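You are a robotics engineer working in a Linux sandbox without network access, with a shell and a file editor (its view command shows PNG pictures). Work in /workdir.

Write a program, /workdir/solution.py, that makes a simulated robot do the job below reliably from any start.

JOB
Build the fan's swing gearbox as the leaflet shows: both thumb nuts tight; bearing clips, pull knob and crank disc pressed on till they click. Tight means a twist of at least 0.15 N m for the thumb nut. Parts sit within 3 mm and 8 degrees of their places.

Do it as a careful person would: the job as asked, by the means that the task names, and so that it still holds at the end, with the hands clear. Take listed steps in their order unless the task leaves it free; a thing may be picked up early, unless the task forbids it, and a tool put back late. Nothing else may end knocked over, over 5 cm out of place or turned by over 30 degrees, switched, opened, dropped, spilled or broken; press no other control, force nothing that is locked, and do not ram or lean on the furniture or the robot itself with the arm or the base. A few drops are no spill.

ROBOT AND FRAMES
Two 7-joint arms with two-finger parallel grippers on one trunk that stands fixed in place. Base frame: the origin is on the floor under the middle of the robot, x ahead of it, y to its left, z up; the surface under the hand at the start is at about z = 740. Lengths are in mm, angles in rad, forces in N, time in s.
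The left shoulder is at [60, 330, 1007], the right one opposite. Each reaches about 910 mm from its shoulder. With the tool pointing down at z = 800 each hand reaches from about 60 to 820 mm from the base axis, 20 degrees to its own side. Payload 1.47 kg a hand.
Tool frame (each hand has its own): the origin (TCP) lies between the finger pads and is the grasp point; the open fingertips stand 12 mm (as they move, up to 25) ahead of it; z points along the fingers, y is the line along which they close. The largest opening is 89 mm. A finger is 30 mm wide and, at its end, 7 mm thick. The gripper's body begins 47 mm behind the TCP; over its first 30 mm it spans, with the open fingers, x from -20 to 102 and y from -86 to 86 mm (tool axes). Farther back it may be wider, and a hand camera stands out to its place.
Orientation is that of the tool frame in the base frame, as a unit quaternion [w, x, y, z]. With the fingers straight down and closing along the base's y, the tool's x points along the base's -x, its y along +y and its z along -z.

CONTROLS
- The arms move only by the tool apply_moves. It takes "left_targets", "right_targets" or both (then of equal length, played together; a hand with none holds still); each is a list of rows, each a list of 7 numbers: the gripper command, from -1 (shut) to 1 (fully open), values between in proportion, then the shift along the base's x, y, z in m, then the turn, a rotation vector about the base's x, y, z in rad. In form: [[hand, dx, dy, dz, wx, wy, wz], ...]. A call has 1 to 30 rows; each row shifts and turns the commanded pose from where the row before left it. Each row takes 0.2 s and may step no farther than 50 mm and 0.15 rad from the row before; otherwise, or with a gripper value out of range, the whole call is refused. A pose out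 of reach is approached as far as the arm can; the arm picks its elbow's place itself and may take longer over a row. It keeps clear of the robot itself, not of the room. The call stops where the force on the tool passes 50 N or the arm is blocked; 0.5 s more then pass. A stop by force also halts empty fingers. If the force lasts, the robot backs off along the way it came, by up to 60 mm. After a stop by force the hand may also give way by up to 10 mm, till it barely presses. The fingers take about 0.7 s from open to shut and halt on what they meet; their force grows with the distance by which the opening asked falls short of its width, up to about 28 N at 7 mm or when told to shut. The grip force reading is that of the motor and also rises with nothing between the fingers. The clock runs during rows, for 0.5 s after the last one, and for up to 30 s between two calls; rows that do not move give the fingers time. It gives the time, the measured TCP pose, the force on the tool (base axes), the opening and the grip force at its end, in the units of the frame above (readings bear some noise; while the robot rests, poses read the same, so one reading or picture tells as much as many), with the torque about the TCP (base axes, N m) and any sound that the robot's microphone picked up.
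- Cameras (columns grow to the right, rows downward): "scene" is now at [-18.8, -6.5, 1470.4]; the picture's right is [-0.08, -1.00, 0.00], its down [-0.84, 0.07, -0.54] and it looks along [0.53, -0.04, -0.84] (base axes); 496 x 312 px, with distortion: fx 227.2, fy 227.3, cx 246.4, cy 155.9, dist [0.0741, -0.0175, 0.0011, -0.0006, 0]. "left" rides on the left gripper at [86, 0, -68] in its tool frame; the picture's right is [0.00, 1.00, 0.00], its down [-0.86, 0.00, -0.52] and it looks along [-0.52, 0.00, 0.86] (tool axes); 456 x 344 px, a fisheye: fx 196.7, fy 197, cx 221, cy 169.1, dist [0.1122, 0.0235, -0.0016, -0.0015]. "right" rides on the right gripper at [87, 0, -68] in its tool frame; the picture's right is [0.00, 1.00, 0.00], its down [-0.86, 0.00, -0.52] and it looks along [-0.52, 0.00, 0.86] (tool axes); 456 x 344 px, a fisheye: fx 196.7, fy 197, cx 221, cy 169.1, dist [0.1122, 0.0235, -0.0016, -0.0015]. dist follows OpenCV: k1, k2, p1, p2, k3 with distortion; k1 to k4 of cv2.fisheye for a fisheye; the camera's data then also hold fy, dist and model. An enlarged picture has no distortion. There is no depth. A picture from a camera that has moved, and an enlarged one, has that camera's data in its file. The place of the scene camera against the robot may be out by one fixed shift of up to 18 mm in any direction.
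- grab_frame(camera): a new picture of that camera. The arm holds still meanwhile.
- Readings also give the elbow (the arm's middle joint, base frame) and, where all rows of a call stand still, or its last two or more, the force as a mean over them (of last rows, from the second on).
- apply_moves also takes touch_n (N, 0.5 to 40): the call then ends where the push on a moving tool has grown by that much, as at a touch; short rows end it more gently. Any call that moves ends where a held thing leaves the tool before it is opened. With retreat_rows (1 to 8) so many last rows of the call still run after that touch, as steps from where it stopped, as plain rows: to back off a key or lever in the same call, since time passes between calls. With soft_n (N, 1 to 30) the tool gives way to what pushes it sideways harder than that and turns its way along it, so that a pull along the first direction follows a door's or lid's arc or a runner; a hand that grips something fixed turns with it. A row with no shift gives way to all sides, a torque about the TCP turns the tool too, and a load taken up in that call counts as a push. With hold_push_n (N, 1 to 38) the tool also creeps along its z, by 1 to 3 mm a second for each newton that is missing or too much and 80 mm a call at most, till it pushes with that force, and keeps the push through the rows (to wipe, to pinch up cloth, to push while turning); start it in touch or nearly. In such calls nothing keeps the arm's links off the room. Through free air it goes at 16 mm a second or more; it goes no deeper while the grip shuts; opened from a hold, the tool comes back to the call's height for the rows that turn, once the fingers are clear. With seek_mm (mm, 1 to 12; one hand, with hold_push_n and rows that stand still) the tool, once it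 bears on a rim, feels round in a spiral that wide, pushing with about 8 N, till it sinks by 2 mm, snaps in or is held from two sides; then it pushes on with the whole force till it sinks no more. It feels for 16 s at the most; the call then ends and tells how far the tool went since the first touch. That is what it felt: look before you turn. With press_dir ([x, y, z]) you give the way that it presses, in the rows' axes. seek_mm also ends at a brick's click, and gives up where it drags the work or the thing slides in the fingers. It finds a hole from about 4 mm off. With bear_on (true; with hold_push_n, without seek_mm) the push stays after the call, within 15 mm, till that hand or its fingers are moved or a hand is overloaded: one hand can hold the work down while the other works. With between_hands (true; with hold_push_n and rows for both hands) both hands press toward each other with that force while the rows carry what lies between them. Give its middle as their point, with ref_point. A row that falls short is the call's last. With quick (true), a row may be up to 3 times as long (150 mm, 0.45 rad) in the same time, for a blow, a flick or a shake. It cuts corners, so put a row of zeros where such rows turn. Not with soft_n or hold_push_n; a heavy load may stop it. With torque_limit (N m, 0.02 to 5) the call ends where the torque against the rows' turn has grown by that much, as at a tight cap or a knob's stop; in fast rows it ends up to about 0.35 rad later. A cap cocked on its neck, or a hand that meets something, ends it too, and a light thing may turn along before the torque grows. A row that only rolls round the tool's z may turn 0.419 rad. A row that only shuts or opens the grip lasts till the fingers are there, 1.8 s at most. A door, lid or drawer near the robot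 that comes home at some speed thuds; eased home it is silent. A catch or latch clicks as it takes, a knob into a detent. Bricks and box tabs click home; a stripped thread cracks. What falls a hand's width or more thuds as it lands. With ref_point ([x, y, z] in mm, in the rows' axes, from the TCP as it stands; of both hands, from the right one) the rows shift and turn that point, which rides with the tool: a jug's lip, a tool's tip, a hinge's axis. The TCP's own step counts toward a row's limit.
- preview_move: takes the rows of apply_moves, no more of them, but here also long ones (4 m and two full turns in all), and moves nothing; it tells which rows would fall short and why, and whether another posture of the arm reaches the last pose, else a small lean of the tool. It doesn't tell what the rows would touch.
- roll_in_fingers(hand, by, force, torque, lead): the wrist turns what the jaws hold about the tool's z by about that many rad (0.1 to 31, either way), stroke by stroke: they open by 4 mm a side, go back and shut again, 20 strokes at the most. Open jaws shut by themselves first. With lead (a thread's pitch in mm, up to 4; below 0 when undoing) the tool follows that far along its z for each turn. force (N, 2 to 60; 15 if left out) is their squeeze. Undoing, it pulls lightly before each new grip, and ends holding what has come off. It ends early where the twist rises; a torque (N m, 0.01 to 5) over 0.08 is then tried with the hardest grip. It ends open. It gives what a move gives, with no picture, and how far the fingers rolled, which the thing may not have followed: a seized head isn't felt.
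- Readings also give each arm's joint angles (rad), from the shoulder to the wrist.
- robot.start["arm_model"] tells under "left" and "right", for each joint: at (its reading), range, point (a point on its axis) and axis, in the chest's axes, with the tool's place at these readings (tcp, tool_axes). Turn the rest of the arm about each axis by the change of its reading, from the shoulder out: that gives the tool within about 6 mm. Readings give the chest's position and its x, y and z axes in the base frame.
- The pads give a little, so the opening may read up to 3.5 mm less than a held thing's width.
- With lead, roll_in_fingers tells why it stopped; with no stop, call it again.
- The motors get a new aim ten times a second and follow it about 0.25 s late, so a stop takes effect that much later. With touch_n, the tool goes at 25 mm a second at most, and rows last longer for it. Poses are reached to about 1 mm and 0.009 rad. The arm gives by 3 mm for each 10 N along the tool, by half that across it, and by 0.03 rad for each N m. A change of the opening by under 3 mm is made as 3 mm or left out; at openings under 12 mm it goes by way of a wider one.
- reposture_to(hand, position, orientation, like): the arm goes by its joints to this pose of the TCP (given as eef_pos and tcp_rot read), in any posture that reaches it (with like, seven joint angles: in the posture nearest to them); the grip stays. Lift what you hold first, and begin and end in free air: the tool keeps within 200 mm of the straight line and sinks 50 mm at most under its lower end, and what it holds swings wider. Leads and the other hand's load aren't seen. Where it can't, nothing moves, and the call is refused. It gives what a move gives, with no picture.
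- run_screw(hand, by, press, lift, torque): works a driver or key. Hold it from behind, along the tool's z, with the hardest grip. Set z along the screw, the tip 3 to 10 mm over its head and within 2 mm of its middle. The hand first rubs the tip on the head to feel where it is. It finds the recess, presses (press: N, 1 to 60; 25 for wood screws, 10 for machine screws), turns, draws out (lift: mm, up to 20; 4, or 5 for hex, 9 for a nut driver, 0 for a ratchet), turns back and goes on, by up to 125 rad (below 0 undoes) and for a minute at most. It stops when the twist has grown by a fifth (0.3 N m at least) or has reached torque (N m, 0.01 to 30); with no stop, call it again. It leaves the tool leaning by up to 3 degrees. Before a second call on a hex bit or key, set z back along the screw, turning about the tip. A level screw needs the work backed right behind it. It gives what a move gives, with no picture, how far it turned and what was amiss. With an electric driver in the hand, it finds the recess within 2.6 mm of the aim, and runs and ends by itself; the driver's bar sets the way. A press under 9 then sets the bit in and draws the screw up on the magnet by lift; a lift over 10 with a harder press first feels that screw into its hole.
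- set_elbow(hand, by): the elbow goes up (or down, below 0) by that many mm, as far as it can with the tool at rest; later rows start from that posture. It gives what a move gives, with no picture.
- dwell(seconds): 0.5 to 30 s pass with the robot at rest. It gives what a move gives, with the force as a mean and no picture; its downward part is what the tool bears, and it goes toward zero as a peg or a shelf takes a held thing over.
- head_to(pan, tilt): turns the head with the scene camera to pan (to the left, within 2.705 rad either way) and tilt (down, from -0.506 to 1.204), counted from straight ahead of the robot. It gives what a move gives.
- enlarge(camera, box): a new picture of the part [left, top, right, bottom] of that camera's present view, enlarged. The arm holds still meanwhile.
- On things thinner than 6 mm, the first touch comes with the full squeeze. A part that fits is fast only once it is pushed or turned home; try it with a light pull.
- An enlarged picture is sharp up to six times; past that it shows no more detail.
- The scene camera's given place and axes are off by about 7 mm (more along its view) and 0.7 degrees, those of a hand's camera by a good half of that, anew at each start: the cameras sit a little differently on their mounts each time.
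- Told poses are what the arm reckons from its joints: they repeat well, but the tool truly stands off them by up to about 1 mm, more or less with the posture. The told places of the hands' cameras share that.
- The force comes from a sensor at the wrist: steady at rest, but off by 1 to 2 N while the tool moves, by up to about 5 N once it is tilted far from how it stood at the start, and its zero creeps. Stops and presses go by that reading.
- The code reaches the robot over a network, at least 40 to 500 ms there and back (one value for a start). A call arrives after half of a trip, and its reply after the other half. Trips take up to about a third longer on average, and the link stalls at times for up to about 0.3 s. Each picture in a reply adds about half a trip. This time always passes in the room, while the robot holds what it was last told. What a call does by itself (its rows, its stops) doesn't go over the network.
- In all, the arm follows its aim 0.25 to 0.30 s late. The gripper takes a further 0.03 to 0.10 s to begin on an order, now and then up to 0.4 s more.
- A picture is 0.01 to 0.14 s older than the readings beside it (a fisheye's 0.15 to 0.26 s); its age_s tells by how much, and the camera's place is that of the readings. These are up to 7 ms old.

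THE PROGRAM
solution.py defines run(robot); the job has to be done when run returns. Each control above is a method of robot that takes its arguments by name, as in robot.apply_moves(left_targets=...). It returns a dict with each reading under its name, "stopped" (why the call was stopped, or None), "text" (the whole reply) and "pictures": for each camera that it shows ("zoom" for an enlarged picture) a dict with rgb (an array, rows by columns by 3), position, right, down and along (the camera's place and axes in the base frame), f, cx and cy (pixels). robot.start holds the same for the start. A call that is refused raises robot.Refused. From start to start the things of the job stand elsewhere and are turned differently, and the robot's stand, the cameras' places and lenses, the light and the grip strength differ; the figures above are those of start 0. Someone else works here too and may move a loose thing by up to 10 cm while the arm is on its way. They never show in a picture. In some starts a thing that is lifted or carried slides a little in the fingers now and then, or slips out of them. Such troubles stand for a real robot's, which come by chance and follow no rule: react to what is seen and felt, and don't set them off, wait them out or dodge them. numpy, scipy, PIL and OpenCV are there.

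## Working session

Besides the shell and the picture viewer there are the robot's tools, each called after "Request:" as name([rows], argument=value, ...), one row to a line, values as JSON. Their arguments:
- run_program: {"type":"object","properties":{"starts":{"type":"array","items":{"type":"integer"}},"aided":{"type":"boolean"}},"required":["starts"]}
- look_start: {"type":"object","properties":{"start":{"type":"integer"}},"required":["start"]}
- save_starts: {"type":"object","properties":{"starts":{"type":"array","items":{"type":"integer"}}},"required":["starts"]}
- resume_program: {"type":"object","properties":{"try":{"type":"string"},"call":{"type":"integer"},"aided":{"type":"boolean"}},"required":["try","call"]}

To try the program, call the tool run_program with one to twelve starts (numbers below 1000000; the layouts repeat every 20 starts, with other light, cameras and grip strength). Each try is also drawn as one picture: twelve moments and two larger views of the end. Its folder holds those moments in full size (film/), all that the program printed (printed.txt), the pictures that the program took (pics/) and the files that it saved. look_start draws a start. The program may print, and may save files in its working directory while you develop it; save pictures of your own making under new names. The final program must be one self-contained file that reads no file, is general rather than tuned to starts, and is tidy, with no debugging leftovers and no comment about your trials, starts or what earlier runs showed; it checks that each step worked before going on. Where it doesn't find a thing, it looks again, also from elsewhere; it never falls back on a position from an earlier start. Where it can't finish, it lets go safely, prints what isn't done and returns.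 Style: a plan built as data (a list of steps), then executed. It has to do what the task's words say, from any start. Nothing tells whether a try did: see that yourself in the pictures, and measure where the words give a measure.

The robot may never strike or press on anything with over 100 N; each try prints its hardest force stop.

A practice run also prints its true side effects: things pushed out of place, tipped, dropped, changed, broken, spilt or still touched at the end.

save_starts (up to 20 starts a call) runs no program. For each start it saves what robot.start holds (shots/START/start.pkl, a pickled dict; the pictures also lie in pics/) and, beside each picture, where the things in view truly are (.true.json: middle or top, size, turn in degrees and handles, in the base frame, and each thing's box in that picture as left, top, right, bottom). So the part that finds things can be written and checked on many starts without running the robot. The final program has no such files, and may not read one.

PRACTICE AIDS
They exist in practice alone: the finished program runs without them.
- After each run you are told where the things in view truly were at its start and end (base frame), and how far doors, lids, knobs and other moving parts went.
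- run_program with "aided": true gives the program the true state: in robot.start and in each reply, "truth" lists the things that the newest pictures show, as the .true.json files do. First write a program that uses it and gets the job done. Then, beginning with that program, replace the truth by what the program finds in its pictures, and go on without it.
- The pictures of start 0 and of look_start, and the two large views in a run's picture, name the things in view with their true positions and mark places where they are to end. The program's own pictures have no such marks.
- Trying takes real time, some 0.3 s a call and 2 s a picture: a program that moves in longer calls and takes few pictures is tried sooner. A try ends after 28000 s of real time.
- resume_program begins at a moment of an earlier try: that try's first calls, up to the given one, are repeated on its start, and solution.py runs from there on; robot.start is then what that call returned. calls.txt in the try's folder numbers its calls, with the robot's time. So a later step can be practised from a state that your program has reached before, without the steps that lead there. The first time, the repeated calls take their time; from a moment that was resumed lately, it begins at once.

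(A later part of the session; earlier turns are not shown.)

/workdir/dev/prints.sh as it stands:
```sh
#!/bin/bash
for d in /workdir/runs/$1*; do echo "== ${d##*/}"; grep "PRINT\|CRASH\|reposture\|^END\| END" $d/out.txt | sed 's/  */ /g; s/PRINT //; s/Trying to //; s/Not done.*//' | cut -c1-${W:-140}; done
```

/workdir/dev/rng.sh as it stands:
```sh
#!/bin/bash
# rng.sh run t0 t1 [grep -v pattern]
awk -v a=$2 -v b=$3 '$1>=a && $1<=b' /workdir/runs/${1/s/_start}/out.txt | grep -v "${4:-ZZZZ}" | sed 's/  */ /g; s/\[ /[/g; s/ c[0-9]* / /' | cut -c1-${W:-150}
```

Request:
run_program(starts=[319,315,317,322,323,324,325,326,327,328,329,331], aided=true)

```text
start 319: the program ran to its end; ended at 2104 s after 992 calls; force stops 0; side effects: none; picture: runs/047_start319/film.png
truly, at the start (base frame, mm): steel worm middle [507.0, 22.0, 753.0], turned 109.0 degrees; long steel axle middle [712.0, 259.0, 775.0], turned -90.0 degrees; long steel axle middle [712.0, 215.0, 775.0], turned -90.0 degrees; white worm wheel middle [499.0, 350.0, 756.0], turned -164.0 degrees; yellow double gear middle [452.0, 116.0, 760.0], turned 65.0 degrees; gear spacer middle [582.0, 193.0, 756.0], turned 173.0 degrees; large red gear middle [502.0, -145.0, 757.0], turned -90.0 degrees; clutch sleeve middle [453.0, -327.0, 752.0], turned -115.0 degrees; gear cover middle [765.0, -69.0, 761.0], turned -100.0 degrees; bearing clip middle [646.0, 338.0, 752.0], turned -116.0 degrees; bearing clip middle [510.0, -37.0, 752.0], turned -49.0 degrees; thumb nut middle [413.0, -24.0, 746.0], turned 104.0 degrees; thumb nut middle [414.0, -208.0, 746.0], turned 7.0 degrees; pull knob middle [549.0, -234.0, 758.0], turned 0.0 degrees; crank disc middle [637.0, -154.0,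 757.0], turned -44.0 degrees; blue work board middle [602.0, 0.0, 750.0], turned -90.0 degrees
truly, at the end (base frame, mm): steel worm middle [636.0, 47.0, 762.0], turned 86.0 degrees; long steel axle middle [633.0, -25.0, 777.0], turned 38.0 degrees; long steel axle middle [636.0, 26.0, 777.0], turned 90.0 degrees; white worm wheel middle [636.0, 26.0, 766.0], turned 70.0 degrees; yellow double gear middle [635.0, 2.0, 770.0], turned 113.0 degrees; gear spacer middle [633.0, -25.0, 766.0], turned 65.0 degrees; large red gear middle [633.0, -25.0, 779.0], turned 131.0 degrees; clutch sleeve middle [636.0, 26.0, 779.0], turned 155.0 degrees; gear cover middle [634.0, 0.0, 776.0], turned -94.0 degrees; bearing clip middle [618.0, 48.0, 768.0], turned 87.0 degrees; bearing clip middle [656.0, 46.0, 768.0], turned -94.0 degrees; thumb nut middle [638.0, 71.0, 795.0], turned 148.0 degrees; thumb nut middle [630.0, -71.0, 795.0], turned -81.0 degrees; pull knob middle [636.0, 26.0, 804.0], turned -87.0 degrees; crank disc middle [633.0, -25.0, 798.0], turned -93.0 degrees; white plug middle [693.0, 575.0, 746.0], turned 90.0 degrees

start 315: the program ran to its end; ended at 2341 s after 1045 calls; force stops 0; side effects: none; picture: runs/047_start315/film.png
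truly, at the start (base frame, mm): steel worm middle [417.0, 92.0, 753.0], turned -71.0 degrees; long steel axle middle [562.0, 259.0, 775.0], turned -90.0 degrees; short brass axle middle [562.0, 171.0, 765.0], turned -90.0 degrees; long steel axle middle [562.0, 215.0, 775.0], turned -90.0 degrees; white worm wheel middle [616.0, 170.0, 756.0], turned 177.0 degrees; yellow double gear middle [450.0, 176.0, 760.0], turned -153.0 degrees; gear spacer middle [624.0, 52.0, 756.0], turned 122.0 degrees; large red gear middle [352.0, -145.0, 757.0], turned -90.0 degrees; gear cover middle [488.0, -323.0, 761.0], turned 58.0 degrees; bearing clip middle [499.0, 401.0, 746.0], turned 175.0 degrees; bearing clip middle [617.0, 122.0, 752.0], turned 43.0 degrees; thumb nut middle [513.0, -195.0, 754.0], turned -20.0 degrees; thumb nut middle [597.0, -256.0, 754.0], turned 125.0 degrees; pull knob middle [310.0, -349.0, 758.0], turned -3.0 degrees; crank disc middle [575.0, -97.0, 757.0], turned 82.0 degrees; gear case middle [487.0, 0.0, 774.0], turned -90.0 degrees
truly, at the end (base frame, mm): steel worm middle [488.0, 48.0, 762.0], turned 88.0 degrees; long steel axle middle [486.0, -24.0, 777.0], turned -151.0 degrees; white worm wheel middle [488.0, 27.0, 766.0], turned 42.0 degrees; yellow double gear middle [487.0, 3.0, 770.0], turned 24.0 degrees; gear spacer middle [486.0, -24.0, 766.0], turned -59.0 degrees; large red gear middle [486.0, -24.0, 779.0], turned 89.0 degrees; gear cover middle [487.0, 2.0, 776.0], turned -92.0 degrees; bearing clip middle [470.0, 49.0, 768.0], turned 88.0 degrees; bearing clip middle [507.0, 48.0, 768.0], turned -92.0 degrees; thumb nut middle [489.0, 73.0, 795.0], turned -116.0 degrees; thumb nut middle [485.0, -69.0, 795.0], turned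 -168.0 degrees; pull knob middle [488.0, 27.0, 804.0], turned -36.0 degrees; crank disc middle [486.0, -24.0, 798.0], turned -92.0 degrees; white plug middle [543.0, 575.0, 746.0], turned 90.0 degrees; red plug middle [543.0, 533.0, 746.0], turned 90.0 degrees; purple plug middle [543.0, 491.0, 746.0], turned 90.0 degrees

start 317: the program ran to its end; ended at 1931 s after 972 calls; force stops 0; side effects: none; picture: runs/047_start317/film.png
truly, at the start (base frame, mm): steel worm middle [380.0, 36.0, 753.0], turned -112.0 degrees; long steel axle middle [612.0, 159.0, 775.0], turned -90.0 degrees; long steel axle middle [612.0, 115.0, 775.0], turned -90.0 degrees; white worm wheel middle [481.0, 203.0, 756.0], turned -105.0 degrees; yellow double gear middle [444.0, -123.0, 760.0], turned 30.0 degrees; gear spacer middle [311.0, 95.0, 746.0], turned -87.0 degrees; large red gear middle [402.0, -245.0, 757.0], turned -90.0 degrees; clutch sleeve middle [510.0, -277.0, 752.0], turned 170.0 degrees; gear cover middle [622.0, -298.0, 761.0], turned -18.0 degrees; bearing clip middle [574.0, 218.0, 752.0], turned -52.0 degrees; bearing clip middle [411.0, 203.0, 752.0], turned -109.0 degrees; thumb nut middle [366.0, -437.0, 754.0], turned -4.0 degrees; thumb nut middle [560.0, -207.0, 754.0], turned 12.0 degrees; pull knob middle [695.0, -207.0, 750.0], turned -30.0 degrees; crank disc middle [633.0, -196.0, 757.0], turned 118.0 degrees; blue work board middle [502.0, -100.0, 750.0], turned -90.0 degrees
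truly, at the end (base frame, mm): steel worm middle [538.0, -53.0, 762.0], turned 90.0 degrees; long steel axle middle [537.0, -125.0, 777.0], turned -135.0 degrees; long steel axle middle [537.0, -74.0, 777.0], turned -107.0 degrees; white worm wheel middle [537.0, -74.0, 766.0], turned 40.0 degrees; yellow double gear middle [537.0, -98.0, 770.0], turned 159.0 degrees; gear spacer middle [537.0, -125.0, 766.0], turned -158.0 degrees; large red gear middle [537.0, -125.0, 779.0], turned -92.0 degrees; clutch sleeve middle [537.0, -74.0, 779.0], turned 108.0 degrees; gear cover middle [537.0, -100.0, 776.0], turned -91.0 degrees; bearing clip middle [556.0, -53.0, 768.0], turned -91.0 degrees; bearing clip middle [518.0, -53.0, 768.0], turned 89.0 degrees; thumb nut middle [536.0, -171.0, 795.0], turned 4.0 degrees; thumb nut middle [538.0, -29.0, 795.0], turned 46.0 degrees; pull knob middle [537.0, -74.0, 804.0], turned -11.0 degrees; crank disc middle [537.0, -125.0, 798.0], turned -90.0 degrees; white plug middle [593.0, 475.0, 746.0], turned 90.0 degrees

start 322: the program ran to its end; ended at 2028 s after 991 calls; force stops 0; side effects: none; picture: runs/047_start322/film.png
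truly, at the start (base frame, mm): steel worm middle [694.0, 261.0, 745.0], turned -5.0 degrees; long steel axle middle [612.0, 209.0, 775.0], turned -90.0 degrees; short brass axle middle [612.0, 121.0, 765.0], turned -90.0 degrees; long steel axle middle [612.0, 165.0, 775.0], turned -90.0 degrees; white worm wheel middle [410.0, -7.0, 756.0], turned -66.0 degrees; yellow double gear middle [567.0, 135.0, 760.0], turned 158.0 degrees; gear spacer middle [648.0, 88.0, 756.0], turned 60.0 degrees; large red gear middle [402.0, -195.0, 757.0], turned -90.0 degrees; clutch sleeve middle [505.0, -356.0, 752.0], turned 93.0 degrees; gear cover middle [610.0, -355.0, 761.0], turned 171.0 degrees; bearing clip middle [412.0, 222.0, 752.0], turned -107.0 degrees; bearing clip middle [515.0, 216.0, 752.0], turned -55.0 degrees; thumb nut middle [510.0, -246.0, 754.0], turned -46.0 degrees; thumb nut middle [440.0, -350.0, 754.0], turned -7.0 degrees; pull knob middle [378.0, -65.0, 758.0], turned 64.0 degrees; crank disc middle [600.0, -156.0, 757.0], turned -80.0 degrees
truly, at the end (base frame, mm): steel worm middle [535.0, -5.0, 762.0], turned 89.0 degrees; long steel axle middle [534.0, -77.0, 777.0], turned 117.0 degrees; long steel axle middle [534.0, -26.0, 777.0], turned 90.0 degrees; white worm wheel middle [535.0, -26.0, 766.0], turned 61.0 degrees; yellow double gear middle [534.0, -50.0, 770.0], turned -97.0 degrees; gear spacer middle [534.0, -77.0, 766.0], turned -169.0 degrees; large red gear middle [534.0, -77.0, 779.0], turned 97.0 degrees; clutch sleeve middle [535.0, -26.0, 779.0], turned 33.0 degrees; gear cover middle [534.0, -51.0, 776.0], turned -91.0 degrees; bearing clip middle [516.0, -4.0, 768.0], turned 89.0 degrees; bearing clip middle [554.0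, -5.0, 768.0], turned -91.0 degrees; thumb nut middle [535.0, 20.0, 795.0], turned 122.0 degrees; thumb nut middle [533.0, -122.0, 795.0], turned -63.0 degrees; pull knob middle [535.0, -26.0, 804.0], turned -72.0 degrees; crank disc middle [534.0, -77.0, 798.0], turned -90.0 degrees; white plug middle [593.0, 525.0, 746.0], turned 90.0 degrees

start 323: the program ran to its end; ended at 2116 s after 995 calls; force stops 0; side effects: none; picture: runs/047_start323/film.png
truly, at the start (base frame, mm): steel worm middle [468.0, 38.0, 753.0], turned -139.0 degrees; long steel axle middle [662.0, 259.0, 775.0], turned -90.0 degrees; long steel axle middle [662.0, 215.0, 775.0], turned -90.0 degrees; white worm wheel middle [715.0, 29.0, 756.0], turned 140.0 degrees; yellow double gear middle [514.0, -100.0, 760.0], turned 36.0 degrees; gear spacer middle [614.0, 375.0, 756.0], turned -88.0 degrees; large red gear middle [452.0, -145.0, 757.0], turned -90.0 degrees; clutch sleeve middle [683.0, -36.0, 752.0], turned -146.0 degrees; gear cover middle [609.0, -305.0, 761.0], turned -98.0 degrees; bearing clip middle [414.0, 244.0, 752.0], turned 16.0 degrees; bearing clip middle [554.0, 338.0, 752.0], turned 74.0 degrees; thumb nut middle [515.0, -373.0, 754.0], turned 131.0 degrees; thumb nut middle [390.0, -326.0, 754.0], turned -156.0 degrees; pull knob middle [518.0, -42.0, 758.0], turned 75.0 degrees; crank disc middle [403.0, -103.0, 757.0], turned 3.0 degrees; blue work board middle [552.0, 0.0, 750.0], turned -90.0 degrees
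truly, at the end (base frame, mm): steel worm middle [588.0, 45.0, 762.0], turned -91.0 degrees; long steel axle middle [586.0, -27.0, 777.0], turned 72.0 degrees; white worm wheel middle [587.0, 24.0, 766.0], turned 113.0 degrees; yellow double gear middle [587.0, 0.0, 770.0], turned 86.0 degrees; gear spacer middle [586.0, -27.0, 766.0], turned 97.0 degrees; large red gear middle [586.0, -27.0, 779.0], turned 90.0 degrees; clutch sleeve middle [587.0, 24.0, 779.0], turned 159.0 degrees; gear cover middle [586.0, -2.0, 776.0], turned 89.0 degrees; bearing clip middle [606.0, 45.0, 768.0], turned -91.0 degrees; bearing clip middle [568.0, 45.0, 768.0], turned -91.0 degrees; thumb nut middle [585.0, -72.0, 795.0], turned 73.0 degrees; thumb nut middle [588.0, 70.0, 795.0], turned -5.0 degrees; pull knob middle [587.0, 24.0, 804.0], turned -73.0 degrees; crank disc middle [586.0, -27.0, 798.0], turned -91.0 degrees; white plug middle [643.0, 575.0, 746.0], turned 90.0 degrees; red plug middle [643.0, 533.0, 746.0], turned 90.0 degrees

start 324: the program ran to its end; ended at 2800 s after 1195 calls; force stops 0; side effects: none; picture: runs/047_start324/film.png
truly, at the start (base frame, mm): steel worm middle [660.0, 331.0, 753.0], turned 58.0 degrees; long steel axle middle [612.0, 259.0, 775.0], turned -90.0 degrees; long steel axle middle [612.0, 215.0, 775.0], turned -90.0 degrees; white worm wheel middle [312.0, 233.0, 752.0], turned -6.0 degrees; yellow double gear middle [428.0, -32.0, 760.0], turned -84.0 degrees; gear spacer middle [367.0, 328.0, 756.0], turned 147.0 degrees; large red gear middle [402.0, -145.0, 757.0], turned -90.0 degrees; clutch sleeve middle [671.0, -125.0, 752.0], turned -87.0 degrees; gear cover middle [561.0, -321.0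, 761.0], turned 84.0 degrees; bearing clip middle [592.0, 325.0, 752.0], turned 148.0 degrees; bearing clip middle [362.0, 147.0, 752.0], turned -85.0 degrees; thumb nut middle [609.0, -12.0, 754.0], turned -139.0 degrees; thumb nut middle [338.0, -124.0, 754.0], turned 28.0 degrees; pull knob middle [673.0, -84.0, 758.0], turned -57.0 degrees; crank disc middle [486.0, -334.0, 757.0], turned -155.0 degrees; gear case middle [537.0, 0.0, 774.0], turned -90.0 degrees
truly, at the end (base frame, mm): steel worm middle [539.0, 46.0, 762.0], turned -90.0 degrees; long steel axle middle [538.0, -26.0, 777.0], turned 75.0 degrees; long steel axle middle [539.0, 25.0, 777.0], turned -66.0 degrees; white worm wheel middle [539.0, 25.0, 766.0], turned 84.0 degrees; yellow double gear middle [539.0, 1.0, 770.0], turned -80.0 degrees; gear spacer middle [538.0, -25.0, 766.0], turned -161.0 degrees; large red gear middle [538.0, -25.0, 779.0], turned 82.0 degrees; clutch sleeve middle [539.0, 25.0, 779.0], turned 117.0 degrees; gear cover middle [538.0, 0.0, 776.0], turned -90.0 degrees; bearing clip middle [520.0, 46.0, 768.0], turned 90.0 degrees; bearing clip middle [558.0, 46.0, 768.0], turned -91.0 degrees; thumb nut middle [539.0, 71.0, 795.0], turned 30.0 degrees; thumb nut middle [538.0, -71.0, 795.0], turned 60.0 degrees; pull knob middle [539.0, 25.0, 804.0], turned -49.0 degrees; crank disc middle [538.0, -26.0, 798.0], turned -89.0 degrees; white plug middle [593.0, 575.0, 746.0], turned 90.0 degrees

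start 325: the program ran to its end; ended at 2141 s after 1127 calls; force stops 0; side effects: none; picture: runs/047_start325/film.png
truly, at the start (base frame, mm): steel worm middle [556.0, -49.0, 753.0], turned 106.0 degrees; long steel axle middle [512.0, 259.0, 775.0], turned -90.0 degrees; short brass axle middle [512.0, 171.0, 765.0], turned -90.0 degrees; long steel axle middle [512.0, 215.0, 775.0], turned -90.0 degrees; white worm wheel middle [406.0, -160.0, 756.0], turned -163.0 degrees; yellow double gear middle [293.0, 48.0, 760.0], turned 162.0 degrees; gear spacer middle [553.0, 165.0, 756.0], turned 36.0 degrees; large red gear middle [302.0, -145.0, 757.0], turned -90.0 degrees; clutch sleeve middle [386.0, 113.0, 752.0], turned 77.0 degrees; gear cover middle [284.0, -69.0, 761.0], turned 9.0 degrees; bearing clip middle [287.0, 278.0, 752.0], turned -117.0 degrees; bearing clip middle [280.0, 346.0, 752.0], turned -126.0 degrees; thumb nut middle [560.0, -214.0, 754.0], turned 166.0 degrees; thumb nut middle [545.0, -121.0, 754.0], turned -16.0 degrees; pull knob middle [499.0, -7.0, 758.0], turned 168.0 degrees; crank disc middle [427.0, -246.0, 757.0], turned -172.0 degrees
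truly, at the end (base frame, mm): steel worm middle [434.0, 44.0, 762.0], turned -93.0 degrees; long steel axle middle [431.0, -28.0, 777.0], turned -124.0 degrees; long steel axle middle [433.0, 22.0, 777.0], turned 142.0 degrees; white worm wheel middle [433.0, 23.0, 766.0], turned 103.0 degrees; yellow double gear middle [432.0, -1.0, 770.0], turned 70.0 degrees; gear spacer middle [431.0, -28.0, 766.0], turned -20.0 degrees; large red gear middle [431.0, -28.0, 779.0], turned 111.0 degrees; clutch sleeve middle [433.0, 23.0, 779.0], turned 58.0 degrees; gear cover middle [431.0, -3.0, 776.0], turned -93.0 degrees; bearing clip middle [453.0, 43.0, 768.0], turned 87.0 degrees; bearing clip middle [415.0, 45.0, 768.0], turned 87.0 degrees; thumb nut middle [428.0, -74.0, 795.0], turned -125.0 degrees; thumb nut middle [436.0, 68.0, 795.0], turned 55.0 degrees; pull knob middle [433.0, 23.0, 804.0], turned -59.0 degrees; crank disc middle [431.0, -28.0, 798.0], turned -94.0 degrees; white plug middle [493.0, 575.0, 746.0], turned 90.0 degrees

start 326: the program ran to its end; ended at 2131 s after 1040 calls; force stops 0; side effects: none; picture: runs/047_start326/film.png
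truly, at the start (base frame, mm): steel worm middle [476.0, -22.0, 753.0], turned 128.0 degrees; long steel axle middle [662.0, 309.0, 775.0], turned -90.0 degrees; long steel axle middle [662.0, 265.0, 775.0], turned -90.0 degrees; white worm wheel middle [642.0, 403.0, 756.0], turned 34.0 degrees; yellow double gear middle [482.0, 407.0, 760.0], turned -173.0 degrees; gear spacer middle [496.0, 283.0, 756.0], turned 144.0 degrees; large red gear middle [452.0, -95.0, 757.0], turned -90.0 degrees; clutch sleeve middle [408.0, 10.0, 752.0], turned 138.0 degrees; gear cover middle [645.0, -223.0, 761.0], turned 165.0 degrees; bearing clip middle [401.0, -24.0, 752.0], turned -65.0 degrees; bearing clip middle [378.0, 216.0, 752.0], turned -170.0 degrees; thumb nut middle [516.0, -86.0, 754.0], turned -79.0 degrees; thumb nut middle [529.0, -318.0, 754.0], turned -39.0 degrees; pull knob middle [623.0, -68.0, 758.0], turned -35.0 degrees; crank disc middle [666.0, -11.0, 757.0], turned -61.0 degrees; blue work board middle [552.0, 50.0, 750.0], turned -90.0 degrees
truly, at the end (base frame, mm): steel worm middle [589.0, 95.0, 762.0], turned -92.0 degrees; long steel axle middle [587.0, 23.0, 777.0], turned -122.0 degrees; white worm wheel middle [589.0, 74.0, 766.0], turned 152.0 degrees; yellow double gear middle [588.0, 50.0, 770.0], turned 10.0 degrees; gear spacer middle [587.0, 23.0, 766.0], turned 97.0 degrees; large red gear middle [587.0, 23.0, 779.0], turned -92.0 degrees; clutch sleeve middle [589.0, 74.0, 779.0], turned 93.0 degrees; gear cover middle [588.0, 49.0, 776.0], turned -92.0 degrees; bearing clip middle [570.0, 95.0, 768.0], turned 88.0 degrees; bearing clip middle [608.0, 94.0, 768.0], turned -92.0 degrees; thumb nut middle [590.0, 119.0, 795.0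], turned -34.0 degrees; thumb nut middle [586.0, -23.0, 795.0], turned -28.0 degrees; pull knob middle [588.0, 74.0, 804.0], turned -33.0 degrees; crank disc middle [587.0, 23.0, 798.0], turned -95.0 degrees; purple plug middle [643.0, 541.0, 746.0], turned 90.0 degrees; red plug middle [643.0, 583.0, 746.0], turned 90.0 degrees

start 327: the program ran to its end; ended at 2021 s after 1004 calls; force stops 0; side effects: none; picture: runs/047_start327/film.png
truly, at the start (base frame, mm): steel worm middle [714.0, -4.0, 753.0], turned -176.0 degrees; long steel axle middle [712.0, 309.0, 775.0], turned -90.0 degrees; short brass axle middle [712.0, 221.0, 765.0], turned -90.0 degrees; long steel axle middle [712.0, 265.0, 775.0], turned -90.0 degrees; white worm wheel middle [413.0, 43.0, 753.0], turned -164.0 degrees; yellow double gear middle [431.0, 227.0, 760.0], turned 103.0 degrees; gear spacer middle [701.0, 176.0, 756.0], turned 54.0 degrees; large red gear middle [502.0, -95.0, 757.0], turned -90.0 degrees; clutch sleeve middle [728.0, -46.0, 752.0], turned -91.0 degrees; gear cover middle [626.0, -263.0, 761.0], turned 77.0 degrees; bearing clip middle [501.0, 148.0, 752.0], turned -117.0 degrees; bearing clip middle [498.0, 66.0, 752.0], turned -61.0 degrees; thumb nut middle [473.0, -234.0, 754.0], turned 118.0 degrees; thumb nut middle [759.0, -87.0, 754.0], turned -34.0 degrees; pull knob middle [424.0, -166.0, 758.0], turned -146.0 degrees; crank disc middle [538.0, -337.0, 757.0], turned -53.0 degrees
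truly, at the end (base frame, mm): steel worm middle [640.0, 97.0, 762.0], turned -91.0 degrees; long steel axle middle [638.0, 25.0, 777.0], turned 164.0 degrees; long steel axle middle [639.0, 76.0, 777.0], turned 43.0 degrees; white worm wheel middle [639.0, 76.0, 766.0], turned -76.0 degrees; yellow double gear middle [639.0, 52.0, 770.0], turned -91.0 degrees; gear spacer middle [638.0, 25.0, 766.0], turned -113.0 degrees; large red gear middle [638.0, 25.0, 779.0], turned 60.0 degrees; gear cover middle [639.0, 50.0, 776.0], turned 88.0 degrees; bearing clip middle [659.0, 97.0, 768.0], turned -91.0 degrees; bearing clip middle [621.0, 97.0, 768.0], turned 89.0 degrees; thumb nut middle [637.0, -20.0, 795.0], turned -69.0 degrees; thumb nut middle [641.0, 121.0, 795.0], turned -48.0 degrees; pull knob middle [639.0, 76.0, 804.0], turned -63.0 degrees; crank disc middle [638.0, 25.0, 798.0], turned -90.0 degrees; purple plug middle [693.0, 541.0, 746.0], turned 90.0 degrees; red plug middle [693.0, 583.0, 746.0], turned 90.0 degrees

start 328: the program ran to its end; ended at 2072 s after 999 calls; force stops 0; side effects: none; picture: runs/047_start328/film.png
truly, at the start (base frame, mm): steel worm middle [551.0, 1.0, 753.0], turned -87.0 degrees; long steel axle middle [512.0, 259.0, 775.0], turned -90.0 degrees; short brass axle middle [512.0, 171.0, 765.0], turned -90.0 degrees; long steel axle middle [512.0, 215.0, 775.0], turned -90.0 degrees; white worm wheel middle [349.0, 272.0, 756.0], turned -99.0 degrees; yellow double gear middle [258.0, 36.0, 760.0], turned -136.0 degrees; gear spacer middle [573.0, 137.0, 756.0], turned -37.0 degrees; large red gear middle [302.0, -145.0, 757.0], turned -90.0 degrees; clutch sleeve middle [319.0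, -55.0, 752.0], turned 57.0 degrees; gear cover middle [356.0, -302.0, 761.0], turned 8.0 degrees; bearing clip middle [454.0, 376.0, 752.0], turned -10.0 degrees; bearing clip middle [542.0, 92.0, 752.0], turned -78.0 degrees; thumb nut middle [568.0, -205.0, 754.0], turned 65.0 degrees; thumb nut middle [458.0, 113.0, 754.0], turned 34.0 degrees; pull knob middle [267.0, -213.0, 758.0], turned -108.0 degrees; crank disc middle [223.0, -263.0, 756.0], turned 128.0 degrees
truly, at the end (base frame, mm): steel worm middle [434.0, 49.0, 762.0], turned -91.0 degrees; long steel axle middle [432.0, -22.0, 777.0], turned 73.0 degrees; white worm wheel middle [433.0, 29.0, 766.0], turned 35.0 degrees; yellow double gear middle [433.0, 5.0, 770.0], turned -2.0 degrees; gear spacer middle [432.0, -22.0, 766.0], turned 98.0 degrees; large red gear middle [432.0, -22.0, 779.0], turned 104.0 degrees; clutch sleeve middle [433.0, 29.0, 779.0], turned -168.0 degrees; gear cover middle [432.0, 4.0, 776.0], turned 89.0 degrees; bearing clip middle [415.0, 50.0, 768.0], turned 89.0 degrees; bearing clip middle [453.0, 50.0, 768.0], turned -91.0 degrees; thumb nut middle [431.0, -68.0, 795.0], turned -142.0 degrees; thumb nut middle [434.0, 74.0, 795.0], turned 54.0 degrees; pull knob middle [433.0, 29.0, 804.0], turned -33.0 degrees; crank disc middle [432.0, -22.0, 798.0], turned -93.0 degrees; white plug middle [493.0, 575.0, 746.0], turned 90.0 degrees; red plug middle [493.0, 533.0, 746.0], turned 90.0 degrees

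start 329: the program ran to its end; ended at 2280 s after 990 calls; force stops 0; side effects: none; picture: runs/047_start329/film.png
truly, at the start (base frame, mm): steel worm middle [390.0, 151.0, 753.0], turned -151.0 degrees; long steel axle middle [662.0, 209.0, 775.0], turned -90.0 degrees; long steel axle middle [662.0, 165.0, 775.0], turned -90.0 degrees; white worm wheel middle [380.0, -126.0, 756.0], turned 91.0 degrees; yellow double gear middle [458.0, 315.0, 760.0], turned 52.0 degrees; gear spacer middle [363.0, 211.0, 748.0], turned -110.0 degrees; large red gear middle [452.0, -195.0, 757.0], turned -90.0 degrees; gear cover middle [717.0, -32.0, 761.0], turned 89.0 degrees; bearing clip middle [544.0, 334.0, 752.0], turned -160.0 degrees; bearing clip middle [406.0, 225.0, 752.0], turned -66.0 degrees; thumb nut middle [526.0, -395.0, 754.0], turned -45.0 degrees; thumb nut middle [585.0, -176.0, 754.0], turned 66.0 degrees; pull knob middle [444.0, -400.0, 758.0], turned -12.0 degrees; crank disc middle [499.0, -107.0, 757.0], turned 35.0 degrees; blue work board middle [552.0, -50.0, 750.0], turned -90.0 degrees; gear case middle [587.0, -50.0, 774.0], turned -90.0 degrees
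truly, at the end (base frame, mm): steel worm middle [588.0, -5.0, 762.0], turned -91.0 degrees; long steel axle middle [587.0, -77.0, 777.0], turned 83.0 degrees; long steel axle middle [589.0, -26.0, 777.0], turned -77.0 degrees; white worm wheel middle [589.0, -26.0, 766.0], turned 89.0 degrees; yellow double gear middle [588.0, -50.0, 770.0], turned -122.0 degrees; gear spacer middle [588.0, -77.0, 766.0], turned -22.0 degrees; large red gear middle [587.0, -77.0, 779.0], turned -24.0 degrees; gear cover middle [588.0, -52.0, 776.0], turned 89.0 degrees; bearing clip middle [570.0, -5.0, 768.0], turned 89.0 degrees; bearing clip middle [608.0, -6.0, 768.0], turned -91.0 degrees; thumb nut middle [586.0, -123.0, 795.0], turned 37.0 degrees; thumb nut middle [590.0, 19.0, 795.0], turned 92.0 degrees; pull knob middle [589.0, -26.0, 804.0], turned -51.0 degrees; crank disc middle [588.0, -77.0, 798.0], turned -92.0 degrees; white plug middle [643.0, 525.0, 746.0], turned 90.0 degrees; red plug middle [643.0, 483.0, 746.0], turned 90.0 degrees

start 331: the program ran to its end; ended at 2132 s after 1026 calls; force stops 0; side effects: none; picture: runs/047_start331/film.png
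truly, at the start (base frame, mm): steel worm middle [286.0, 251.0, 753.0], turned -95.0 degrees; long steel axle middle [512.0, 259.0, 775.0], turned -90.0 degrees; short brass axle middle [512.0, 171.0, 765.0], turned -90.0 degrees; long steel axle middle [512.0, 215.0, 775.0], turned -90.0 degrees; white worm wheel middle [252.0, 342.0, 756.0], turned 98.0 degrees; yellow double gear middle [561.0, 312.0, 760.0], turned -165.0 degrees; gear spacer middle [306.0, 186.0, 756.0], turned 23.0 degrees; large red gear middle [302.0, -145.0, 757.0], turned -90.0 degrees; clutch sleeve middle [379.0, 84.0, 752.0], turned 151.0 degrees; gear cover middle [525.0, -211.0, 761.0], turned -77.0 degrees; bearing clip middle [264.0, 113.0, 752.0], turned 106.0 degrees; bearing clip middle [499.0, 81.0, 752.0], turned 6.0 degrees; thumb nut middle [331.0, -3.0, 754.0], turned 119.0 degrees; thumb nut middle [317.0, 79.0, 754.0], turned -27.0 degrees; pull knob middle [293.0, -93.0, 758.0], turned 144.0 degrees; crank disc middle [229.0, 3.0, 757.0], turned -125.0 degrees
truly, at the end (base frame, mm): steel worm middle [438.0, 47.0, 762.0], turned 89.0 degrees; long steel axle middle [437.0, -25.0, 777.0], turned 115.0 degrees; long steel axle middle [437.0, 26.0, 777.0], turned 87.0 degrees; white worm wheel middle [438.0, 26.0, 766.0], turned -142.0 degrees; yellow double gear middle [437.0, 2.0, 770.0], turned 17.0 degrees; gear spacer middle [437.0, -25.0, 766.0], turned -68.0 degrees; large red gear middle [437.0, -25.0, 779.0], turned -137.0 degrees; clutch sleeve middle [437.0, 26.0, 779.0], turned 152.0 degrees; gear cover middle [436.0, 0.0, 776.0], turned 89.0 degrees; bearing clip middle [419.0, 47.0, 768.0], turned 89.0 degrees; bearing clip middle [457.0, 46.0, 768.0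], turned -91.0 degrees; thumb nut middle [438.0, 71.0, 795.0], turned 13.0 degrees; thumb nut middle [436.0, -71.0, 795.0], turned 71.0 degrees; pull knob middle [437.0, 26.0, 804.0], turned -56.0 degrees; crank disc middle [437.0, -25.0, 798.0], turned -90.0 degrees; white plug middle [493.0, 575.0, 746.0], turned 90.0 degrees
```

```bash
cd /workdir; dev/prints.sh 047 | grep -v "set_elbow\| then" | cut -c1-170; grep -h "RUBBED" -c runs/047_start*/out.txt | tr '\n' ' '
```

```text
== 047_start315
2064 c899 v220 reposture_to right aim [ 380. -279.6 1059.8] yaw 57 tilt 0 is [ 380. -279.6 1059.8] yaw 57 tilt 0 [-0.23 -0.55 0.29 2.26 0.15
2077 c908 v220 put on the pull knob: the right hand does not get to its goal.
2341 c1045 v249 END real 4204 cpu 300
== 047_start317
 625 c294 v88 reposture_to left aim [ 379.8 279.9 1059.7] yaw 49 tilt -0 is [ 379.8 279.9 1059.7] yaw 49 tilt -0 [-2.27 0.64 2.62 2.25 -0.3 
 988 c518 v142 put on the double gear: the yellow double gear is not where it was.
1931 c972 v246 END real 3633 cpu 320
== 047_start319
2104 c992 v241 END real 3945 cpu 293
== 047_start322
 466 c214 v74 put on the first bearing clip: the bearing clip is not where it was.
 655 c318 v95 reposture_to left aim [ 380.2 280.3 1059.3] yaw 48 tilt -0 is [ 380.2 280.3 1059.3] yaw 48 tilt -0 [-2.3 0.63 2.64 2.25 -0.29 
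2028 c991 v248 END real 3856 cpu 292
== 047_start323
2116 c995 v241 END real 3991 cpu 303
== 047_start324
 557 c209 v63 lay the worm in its bearings: the steel worm slipped from the fingers.
 662 c259 v77 put on the first bearing clip: the bearing clip is not where it was.
 714 c276 v80 reposture_to left aim [ 380.3 279.1 1059.3] yaw 51 tilt 0 is [ 380.3 279.1 1059.3] yaw 51 tilt 0 [ 2.55 0.65 -2.6 2.25 0.32 1.
1497 c666 v171 put on the red gear: the large red gear is not in its seat.
1613 c723 v181 put on the red gear: the large red gear does not go into its seat.
1621 c728 v182 make a fresh start: the large red gear cannot be put there as it is held.
1686 c766 v186 put on the red gear: the large red gear does not go into its seat.
1694 c771 v187 make a fresh start: the large red gear cannot be put there as it is held.
2800 c1195 v267 END real 4875 cpu 303
== 047_start325
 387 c177 v63 lay the worm in its bearings: the steel worm is not where it was.
 880 c479 v136 put in the second steel axle: the long steel axle slipped from the fingers.
1093 c604 v169 put on the spacer: the gear spacer slipped from the fingers.
1834 c927 v238 tighten the second thumb nut: the gearbox is not where it was.
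2141 c1127 v267 END real 4068 cpu 310
== 047_start326
1592 c804 v198 put on the second thumb nut: the thumb nut slipped from the fingers.
2131 c1040 v246 END real 4080 cpu 289
== 047_start327
 97 c45 v8 reposture_to right aim [ 379.8 -280. 1059.7] yaw 137 tilt -0 is [ 379.8 -280. 1059.7] yaw 137 tilt -0 [-1.99 0.76 2.45 2.24 -0.45
2021 c1004 v235 END real 3761 cpu 261
== 047_start328
1963 c942 v227 put on the crank disc: the crank disc slipped from the fingers.
2072 c999 v241 END real 3972 cpu 297
== 047_start329
2065 c887 v226 reposture_to right aim [ 380.5 -279.9 1059.6] yaw -55 tilt -0 is [ 380.5 -279.9 1059.6] yaw -55 tilt -0 [-2.39 0.6 2.7 2.26 -
2279 c990 v247 END real 4082 cpu 300
== 047_start331
1296 c675 v177 put on the first thumb nut: the thumb nut is not where it was.
2132 c1026 v236 END real 4008 cpu 300
3 2 4 3 3 1 1 4 1 2 2 1 
```

```bash
cd /workdir && W=150 dev/rng.sh 047s324 1455 1800 'set_elbow\|then\|review' | cut -d' ' -f1,2,3- | head -90
```

```text
1458 v166 track glance gearbox at [537.8 -0.9 776.2] lean 0 yaw -89.9 err ? ev [0.76 0.98 2355.08] moved [0.01 0.16 0.04]
1462 v167 load [-0.4 0. -0.4] pitch -0.0 [0.75 0.8 224.93] err [-0.4 1.7 1.2]
1466 v167 feel free part [25.5 0.1 64.9] low 60.9 miss [0.1 -0.2 -0.1] F [1.6 0.3 0. ]
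1466 v168 track glance gearbox at [537.9 -0.8 776.2] lean 0 yaw -89.9 err ? ev [0.69 0.95 2142.91] moved [0.02 0.11 -0.01]
1466 v169 load [0.1 -0. 0.1] pitch -0.0 [0.72 0.78 225.09] err [-0.1 0.8 0.8]
1473 v169 feel TOUCH part [25.1 0.3 32.4] low 28.3 miss [0.3 0.3 4.4] F [1.5 0. 0.4]
1476 v169 feel TOUCH part [24.8 0.4 32.2] low 28.1 miss [-0.1 0.2 4.2] F [1.5 0.2 0.5]
1480 v169 feel TOUCH part [24.6 0.6 32.1] low 28.0 miss [0.2 0.5 4.2] F [1.5 0.1 0.6]
1483 v169 feel TOUCH part [25.8 -0.1 32.2] low 28.1 miss [-0.3 -0.5 4.1] F [1.7 0.6 0.4]
1486 v169 feel TOUCH part [25.6 -0.2 32.2] low 28.1 miss [-0.3 0.1 4.5] F [1.9 0.6 0.3]
1497 v171 track measure gearbox at [538. -0.9 776.5] lean 0 yaw -89.9 err ? ev [0.63 0.98 2513.89] moved [0.17 -0.12 0.37]
1497 v171 track measure gearbox at [538. -0.9 776.6] lean 0 yaw -89.9 err ? ev [0.65 0.98 2599.63] moved [0.17 -0.12 0.42]
1497 v171 MEASURE large red gear False miss [0.3 0.2 2.6] ang 0.7 ev [0.66 0.73 382.32] err [0.3 1.5 2.5]
1497 v171 PRINT Trying to put on the red gear: the large red gear is not in its seat.
1512 v174 locate large red gear at [538.4 -27.4 785.9] lean 18 yaw -269.5 err [0.4 0.6 6.9] ev [0.74 0.76 311.56] merit 10.8 OK 5.7s
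1512 v174 grasp large red gear 1.07 left w39 o53 pitch 172 tip [-1.3 0. 13.9] tool [538.4 -24.8 799.6] yaw 91 tilt 11 1.0s
1540 v175 track glance large red gear at [538.8 -28. 785.9] lean 18 yaw 85.1 err [0.8 -0. 6.9] ev [0.61 0.92 219.38] moved [0.41 -0.65 0. ]
1546 v175 feel free tips [28.1 -0.2 54.3] miss [-0.5 0.2 -0.1] F [-1.3 -1.1 0.4]
1546 v176 track glance large red gear at [538.2 -29.3 785.9] lean 18 yaw 85.0 err [0.2 -1.3 6.9] ev [0.45 0.62 195.21] moved [-0.63 -1.27 0. ]
1549 v176 feel free tips [29.8 -0.7 29.5] miss [-0.4 -0.2 -0.4] F [-1.3 -1.3 0.5]
1551 v176 opening 39.3 asked 32.2 N 18.2
1554 v177 load [1.1 -0. 2.9] pitch -15.6 [0.69 0.76 242.1 ] err [-0.1 -3.3 4.3]
1554 v177 goal [538.3 -23.3 795. ] yaw 90 tilt 8 lean 0 0.0s
1558 v178 track glance gearbox at [538.1 -0.8 776.2] lean 0 yaw -89.9 err ? ev [0.76 0.95 2227.94] moved [-0.18 0.44 0.06]
1563 v179 load [0. -0. 0.] pitch 0.0 [0.68 0.75 242.14] err [0.2 -3.8 4.1]
1567 v179 feel free part [25.4 -0.3 64.9] low 60.8 miss [-0.4 -0.1 -0.2] F [-1.3 -1.1 0.3]
1567 v180 track glance gearbox at [537.9 -1. 776.2] lean 0 yaw -89.9 err [-0.1 -0. 0.6] ev [0.75 0.87 1373.26] moved [-0.21 -0.19 -0. ]
1567 v181 load [-0.1 -0.1 -0.1] pitch -0.0 [0.64 0.75 242.12] err [0. -3.1 4. ]
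1573 v181 feel TOUCH part [26. -0.2 64.3] low 60.2 miss [-0.3 -0.7 36.3] F [-1.5 -1.2 1.3]
1576 v181 feel TOUCH part [22.9 0.6 64.5] low 60.3 miss [0.6 0.9 36.5] F [-1.3 -1.5 1.9]
1579 v181 feel TOUCH part [27.4 -0.2 64.3] low 60.1 miss [-0.2 -0.6 36.3] F [-1.5 -1. 1.5]
1582 v181 feel TOUCH part [25.3 -0.6 64.1] low 59.9 miss [1.2 -0.1 36.1] F [-1.1 -1.3 1.5]
1586 v181 feel TOUCH part [25.1 0.8 64.2] low 60.1 miss [-0.8 0.2 36.2] F [-1.5 -1. 1.3]
1589 v181 feel TOUCH part [23.5 -1.9 64.3] low 60.2 miss [-0.3 0.1 36.3] F [-1.4 -1.4 1.7]
1592 v181 feel TOUCH part [27. 2.1 64. ] low 59.9 miss [0.4 -0.1 36. ] F [-1.2 -1.1 1.7]
1596 v181 feel TOUCH part [24. 1.2 64. ] low 59.8 miss [-0.3 -0.2 36. ] F [-1.3 -1.4 1.1]
1599 v181 feel TOUCH part [27.2 -1.7 64.3] low 60.1 miss [-0. -0.5 36.3] F [-1.2 -1.1 1.5]
1603 v181 feel TOUCH part [21.2 -0.2 63.7] low 59.6 miss [-0.2 0.9 35.7] F [-1.5 -1. 1.9]
1606 v181 feel TOUCH part [28.8 -0.1 63.6] low 59.5 miss [-0. -0.4 35.6] F [-1.4 -1.1 2. ]
1610 v181 feel TOUCH part [21.6 -1.4 63.8] low 59.7 miss [0.2 0.5 35.8] F [-1.1 -1.2 2. ]
1613 v181 feel TOUCH part [29.1 1.7 63.8] low 59.7 miss [0.1 -0.6 35.8] F [-1.5 -1. 2.1]
1613 v181 PRINT Trying to put on the red gear: the large red gear does not go into its seat.
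1621 v182 PRINT Trying to make a fresh start: the large red gear cannot be put there as it is held.
1621 v182 goal [537.7 -23.2 794.9] yaw 90 tilt 8 lean 0 0.0s
1627 v183 track glance gearbox at [538.1 -0.8 776.1] lean 0 yaw -89.9 err ? ev [0.76 0.95 2241.02] moved [0.37 0.26 0.02]
1634 v184 load [-0.8 0. 0.8] pitch 3.8 [0.74 0.75 227.89] err [0.1 -2.7 2.5]
1641 v184 feel free part [25.9 0.2 65.1] low 61.1 miss [0.2 -0.5 0.1] F [-1.4 -0.8 0.7]
1641 v185 track glance gearbox at [538.1 -0.6 776.1] lean 0 yaw -89.9 err [0.1 0.4 0.5] ev [0.72 0.86 1287.59] moved [-0.04 0.13 -0.03]
1641 v186 load [-0.2 -0.1 -0.2] pitch 0.0 [0.75 0.78 227.9 ] err [0.4 -3.4 3.4]
1647 v186 feel TOUCH part [25.4 0.3 63.3] low 59.2 miss [0.3 -0. 35.3] F [-1. -0.8 1.2]
1650 v186 feel TOUCH part [24.3 -0. 63.5] low 59.4 miss [0.1 -0.5 35.5] F [-1.4 -0.9 1.9]
1653 v186 feel TOUCH part [26.8 0. 63.1] low 58.9 miss [-0. -0. 35.1] F [-1.3 -0.9 2. ]
1656 v186 feel TOUCH part [25.2 -1.7 63.3] low 59.1 miss [-0.1 0.3 35.3] F [-1.4 -1.3 2.1]
1660 v186 feel TOUCH part [25.1 1.4 63.1] low 58.9 miss [-0. 0.2 35.1] F [-1.2 -0.8 1.6]
1663 v186 feel TOUCH part [24.4 1.6 63.2] low 59.1 miss [-0. -0.6 35.2] F [-1.3 -0.9 2. ]
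1666 v186 feel TOUCH part [27. -1.5 63.4] low 59.3 miss [0.2 -0. 35.4] F [-1.2 -0.9 2. ]
1669 v186 feel TOUCH part [23.8 -1.6 63.3] low 59.1 miss [-0.1 -0.2 35.3] F [-1.3 -0.8 2.3]
1672 v186 feel TOUCH part [26.5 1.7 62.9] low 58.8 miss [0.2 0.4 34.9] F [-1.4 -0.9 1.7]
1676 v186 feel TOUCH part [22. -0.4 63.4] low 59.3 miss [-0.4 0.2 35.4] F [-1.6 -1.1 2.3]
1679 v186 feel TOUCH part [29.1 0.4 63. ] low 58.9 miss [0.3 -0.5 35. ] F [-1.8 -1. 1.9]
1683 v186 feel TOUCH part [21.9 1.3 63.3] low 59.2 miss [-0.2 0.3 35.3] F [-1.1 -0.7 1.6]
1686 v186 feel TOUCH part [28.2 -1.7 63. ] low 58.9 miss [-0.1 0.4 35. ] F [-1.4 -0.9 2.3]
1686 v186 PRINT Trying to put on the red gear: the large red gear does not go into its seat.
1694 v187 PRINT Trying to make a fresh start: the large red gear cannot be put there as it is held.
1694 v187 goal [537.5 -25.1 795.6] yaw 90 tilt 4 lean 0 0.0s
1703 v188 track glance gearbox at [538.4 -0.9 776.1] lean 0 yaw -89.9 err ? ev [0.76 0.94 2253.5 ] moved [0.82 -0.06 -0.01]
1707 v189 load [0.1 0. 0.1] pitch 0.0 [0.76 0.77 225.22] err [0.3 -3.3 2.8]
1711 v189 feel free part [25.4 0. 64.6] low 60.5 miss [-0.1 -0.1 -0.4] F [-1.6 -0.7 0.7]
1711 v190 track glance gearbox at [538.2 -0.7 776.1] lean 0 yaw -89.9 err [0.2 0.3 0.5] ev [0.72 0.87 1270.89] moved [-0.2 0.29 -0. ]
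1711 v191 load [-0.1 -0.1 -0.2] pitch 0.0 [0.76 0.79 220.16] err [0.6 -2.2 2.7]
1717 v191 feel TOUCH part [25.5 0.3 63. ] low 58.9 miss [0.2 -0.2 35. ] F [-1.5 -1. 1.1]
1720 v191 feel TOUCH part [23.9 0.6 63. ] low 58.9 miss [0.6 -0.1 35. ] F [-1.6 -1. 1.9]
1724 v191 feel TOUCH part [26.5 -0.5 62.9] low 58.8 miss [-0.4 0.3 34.9] F [-1.2 -0.7 1.6]
1727 v191 feel TOUCH part [25.3 -1.2 62.8] low 58.7 miss [0.4 0.1 34.8] F [-1.6 -1. 1.7]
1730 v191 feel TOUCH part [26.1 1.1 62.9] low 58.8 miss [-0.5 -0.9 34.9] F [-1.6 -0.7 1. ]
1733 v191 feel TOUCH part [22.8 2.2 63.2] low 59.1 miss [0.5 0.8 35.2] F [-1.5 -1. 1.7]
1737 v191 feel TOUCH part [26.9 -2.1 63. ] low 58.9 miss [-0.4 -0. 35. ] F [-1.5 -1.3 1.4]
1740 v191 feel TOUCH part [23.5 -1.4 62.9] low 58.7 miss [0.2 0.5 34.9] F [-1.5 -1.3 1.6]
1743 v191 feel TOUCH part [27.8 1. 63. ] low 58.8 miss [-0.6 -1.1 35. ] F [-1.6 -1.2 1.4]
1747 v191 feel TOUCH part [21.3 0.9 63.1] low 58.9 miss [0.9 0.9 35.1] F [-1.5 -1.2 1.6]
1750 v191 feel TOUCH part [29.2 0.2 62.8] low 58.7 miss [0.3 -0.7 34.8] F [-1.4 -1.3 1.3]
1754 v191 feel TOUCH part [21.2 1.3 62.9] low 58.7 miss [-0.3 0.7 34.9] F [-1.4 -1.4 1.6]
1759 v191 feel TOUCH part [29. -1.2 34.1] low 30.0 miss [0.5 -0.4 6.1] F [-1.5 -1.3 1.1]
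1762 v191 feel TOUCH part [29.2 -1.9 33.9] low 29.9 miss [-0.6 -0.1 5.7] F [-0.9 -1.2 1.2]
1766 v191 feel TOUCH part [27.8 -1. 33.8] low 29.8 miss [0.1 -0.3 5.8] F [-1.5 -1.4 1. ]
1769 v191 feel TOUCH part [26. 0. 33.8] low 29.7 miss [0.2 -0.4 6.1] F [-1.5 -1.7 1.2]
1772 v191 feel TOUCH part [25.9 -0.8 34. ] low 29.9 miss [-0.6 0.4 6.2] F [-1.2 -1.8 1.5]
1783 v193 track measure gearbox at [537.8 -0.7 776. ] lean 0 yaw -89.9 err ? ev [0.65 0.93 3874.05] moved [-0.38 -0.07 -0.08]
1783 v193 track measure gearbox at [537.9 -0.7 776.1] lean 0 yaw -89.9 err ? ev [0.7 0.93 3920.09] moved [-0.38 -0.04 -0.04]
1783 v193 MEASURE large red gear True miss [-0.1 -0.2 0.9] ang 0.9 ev [0.67 0.78 411.19] err [-0.2 -0.9 0.4]
```

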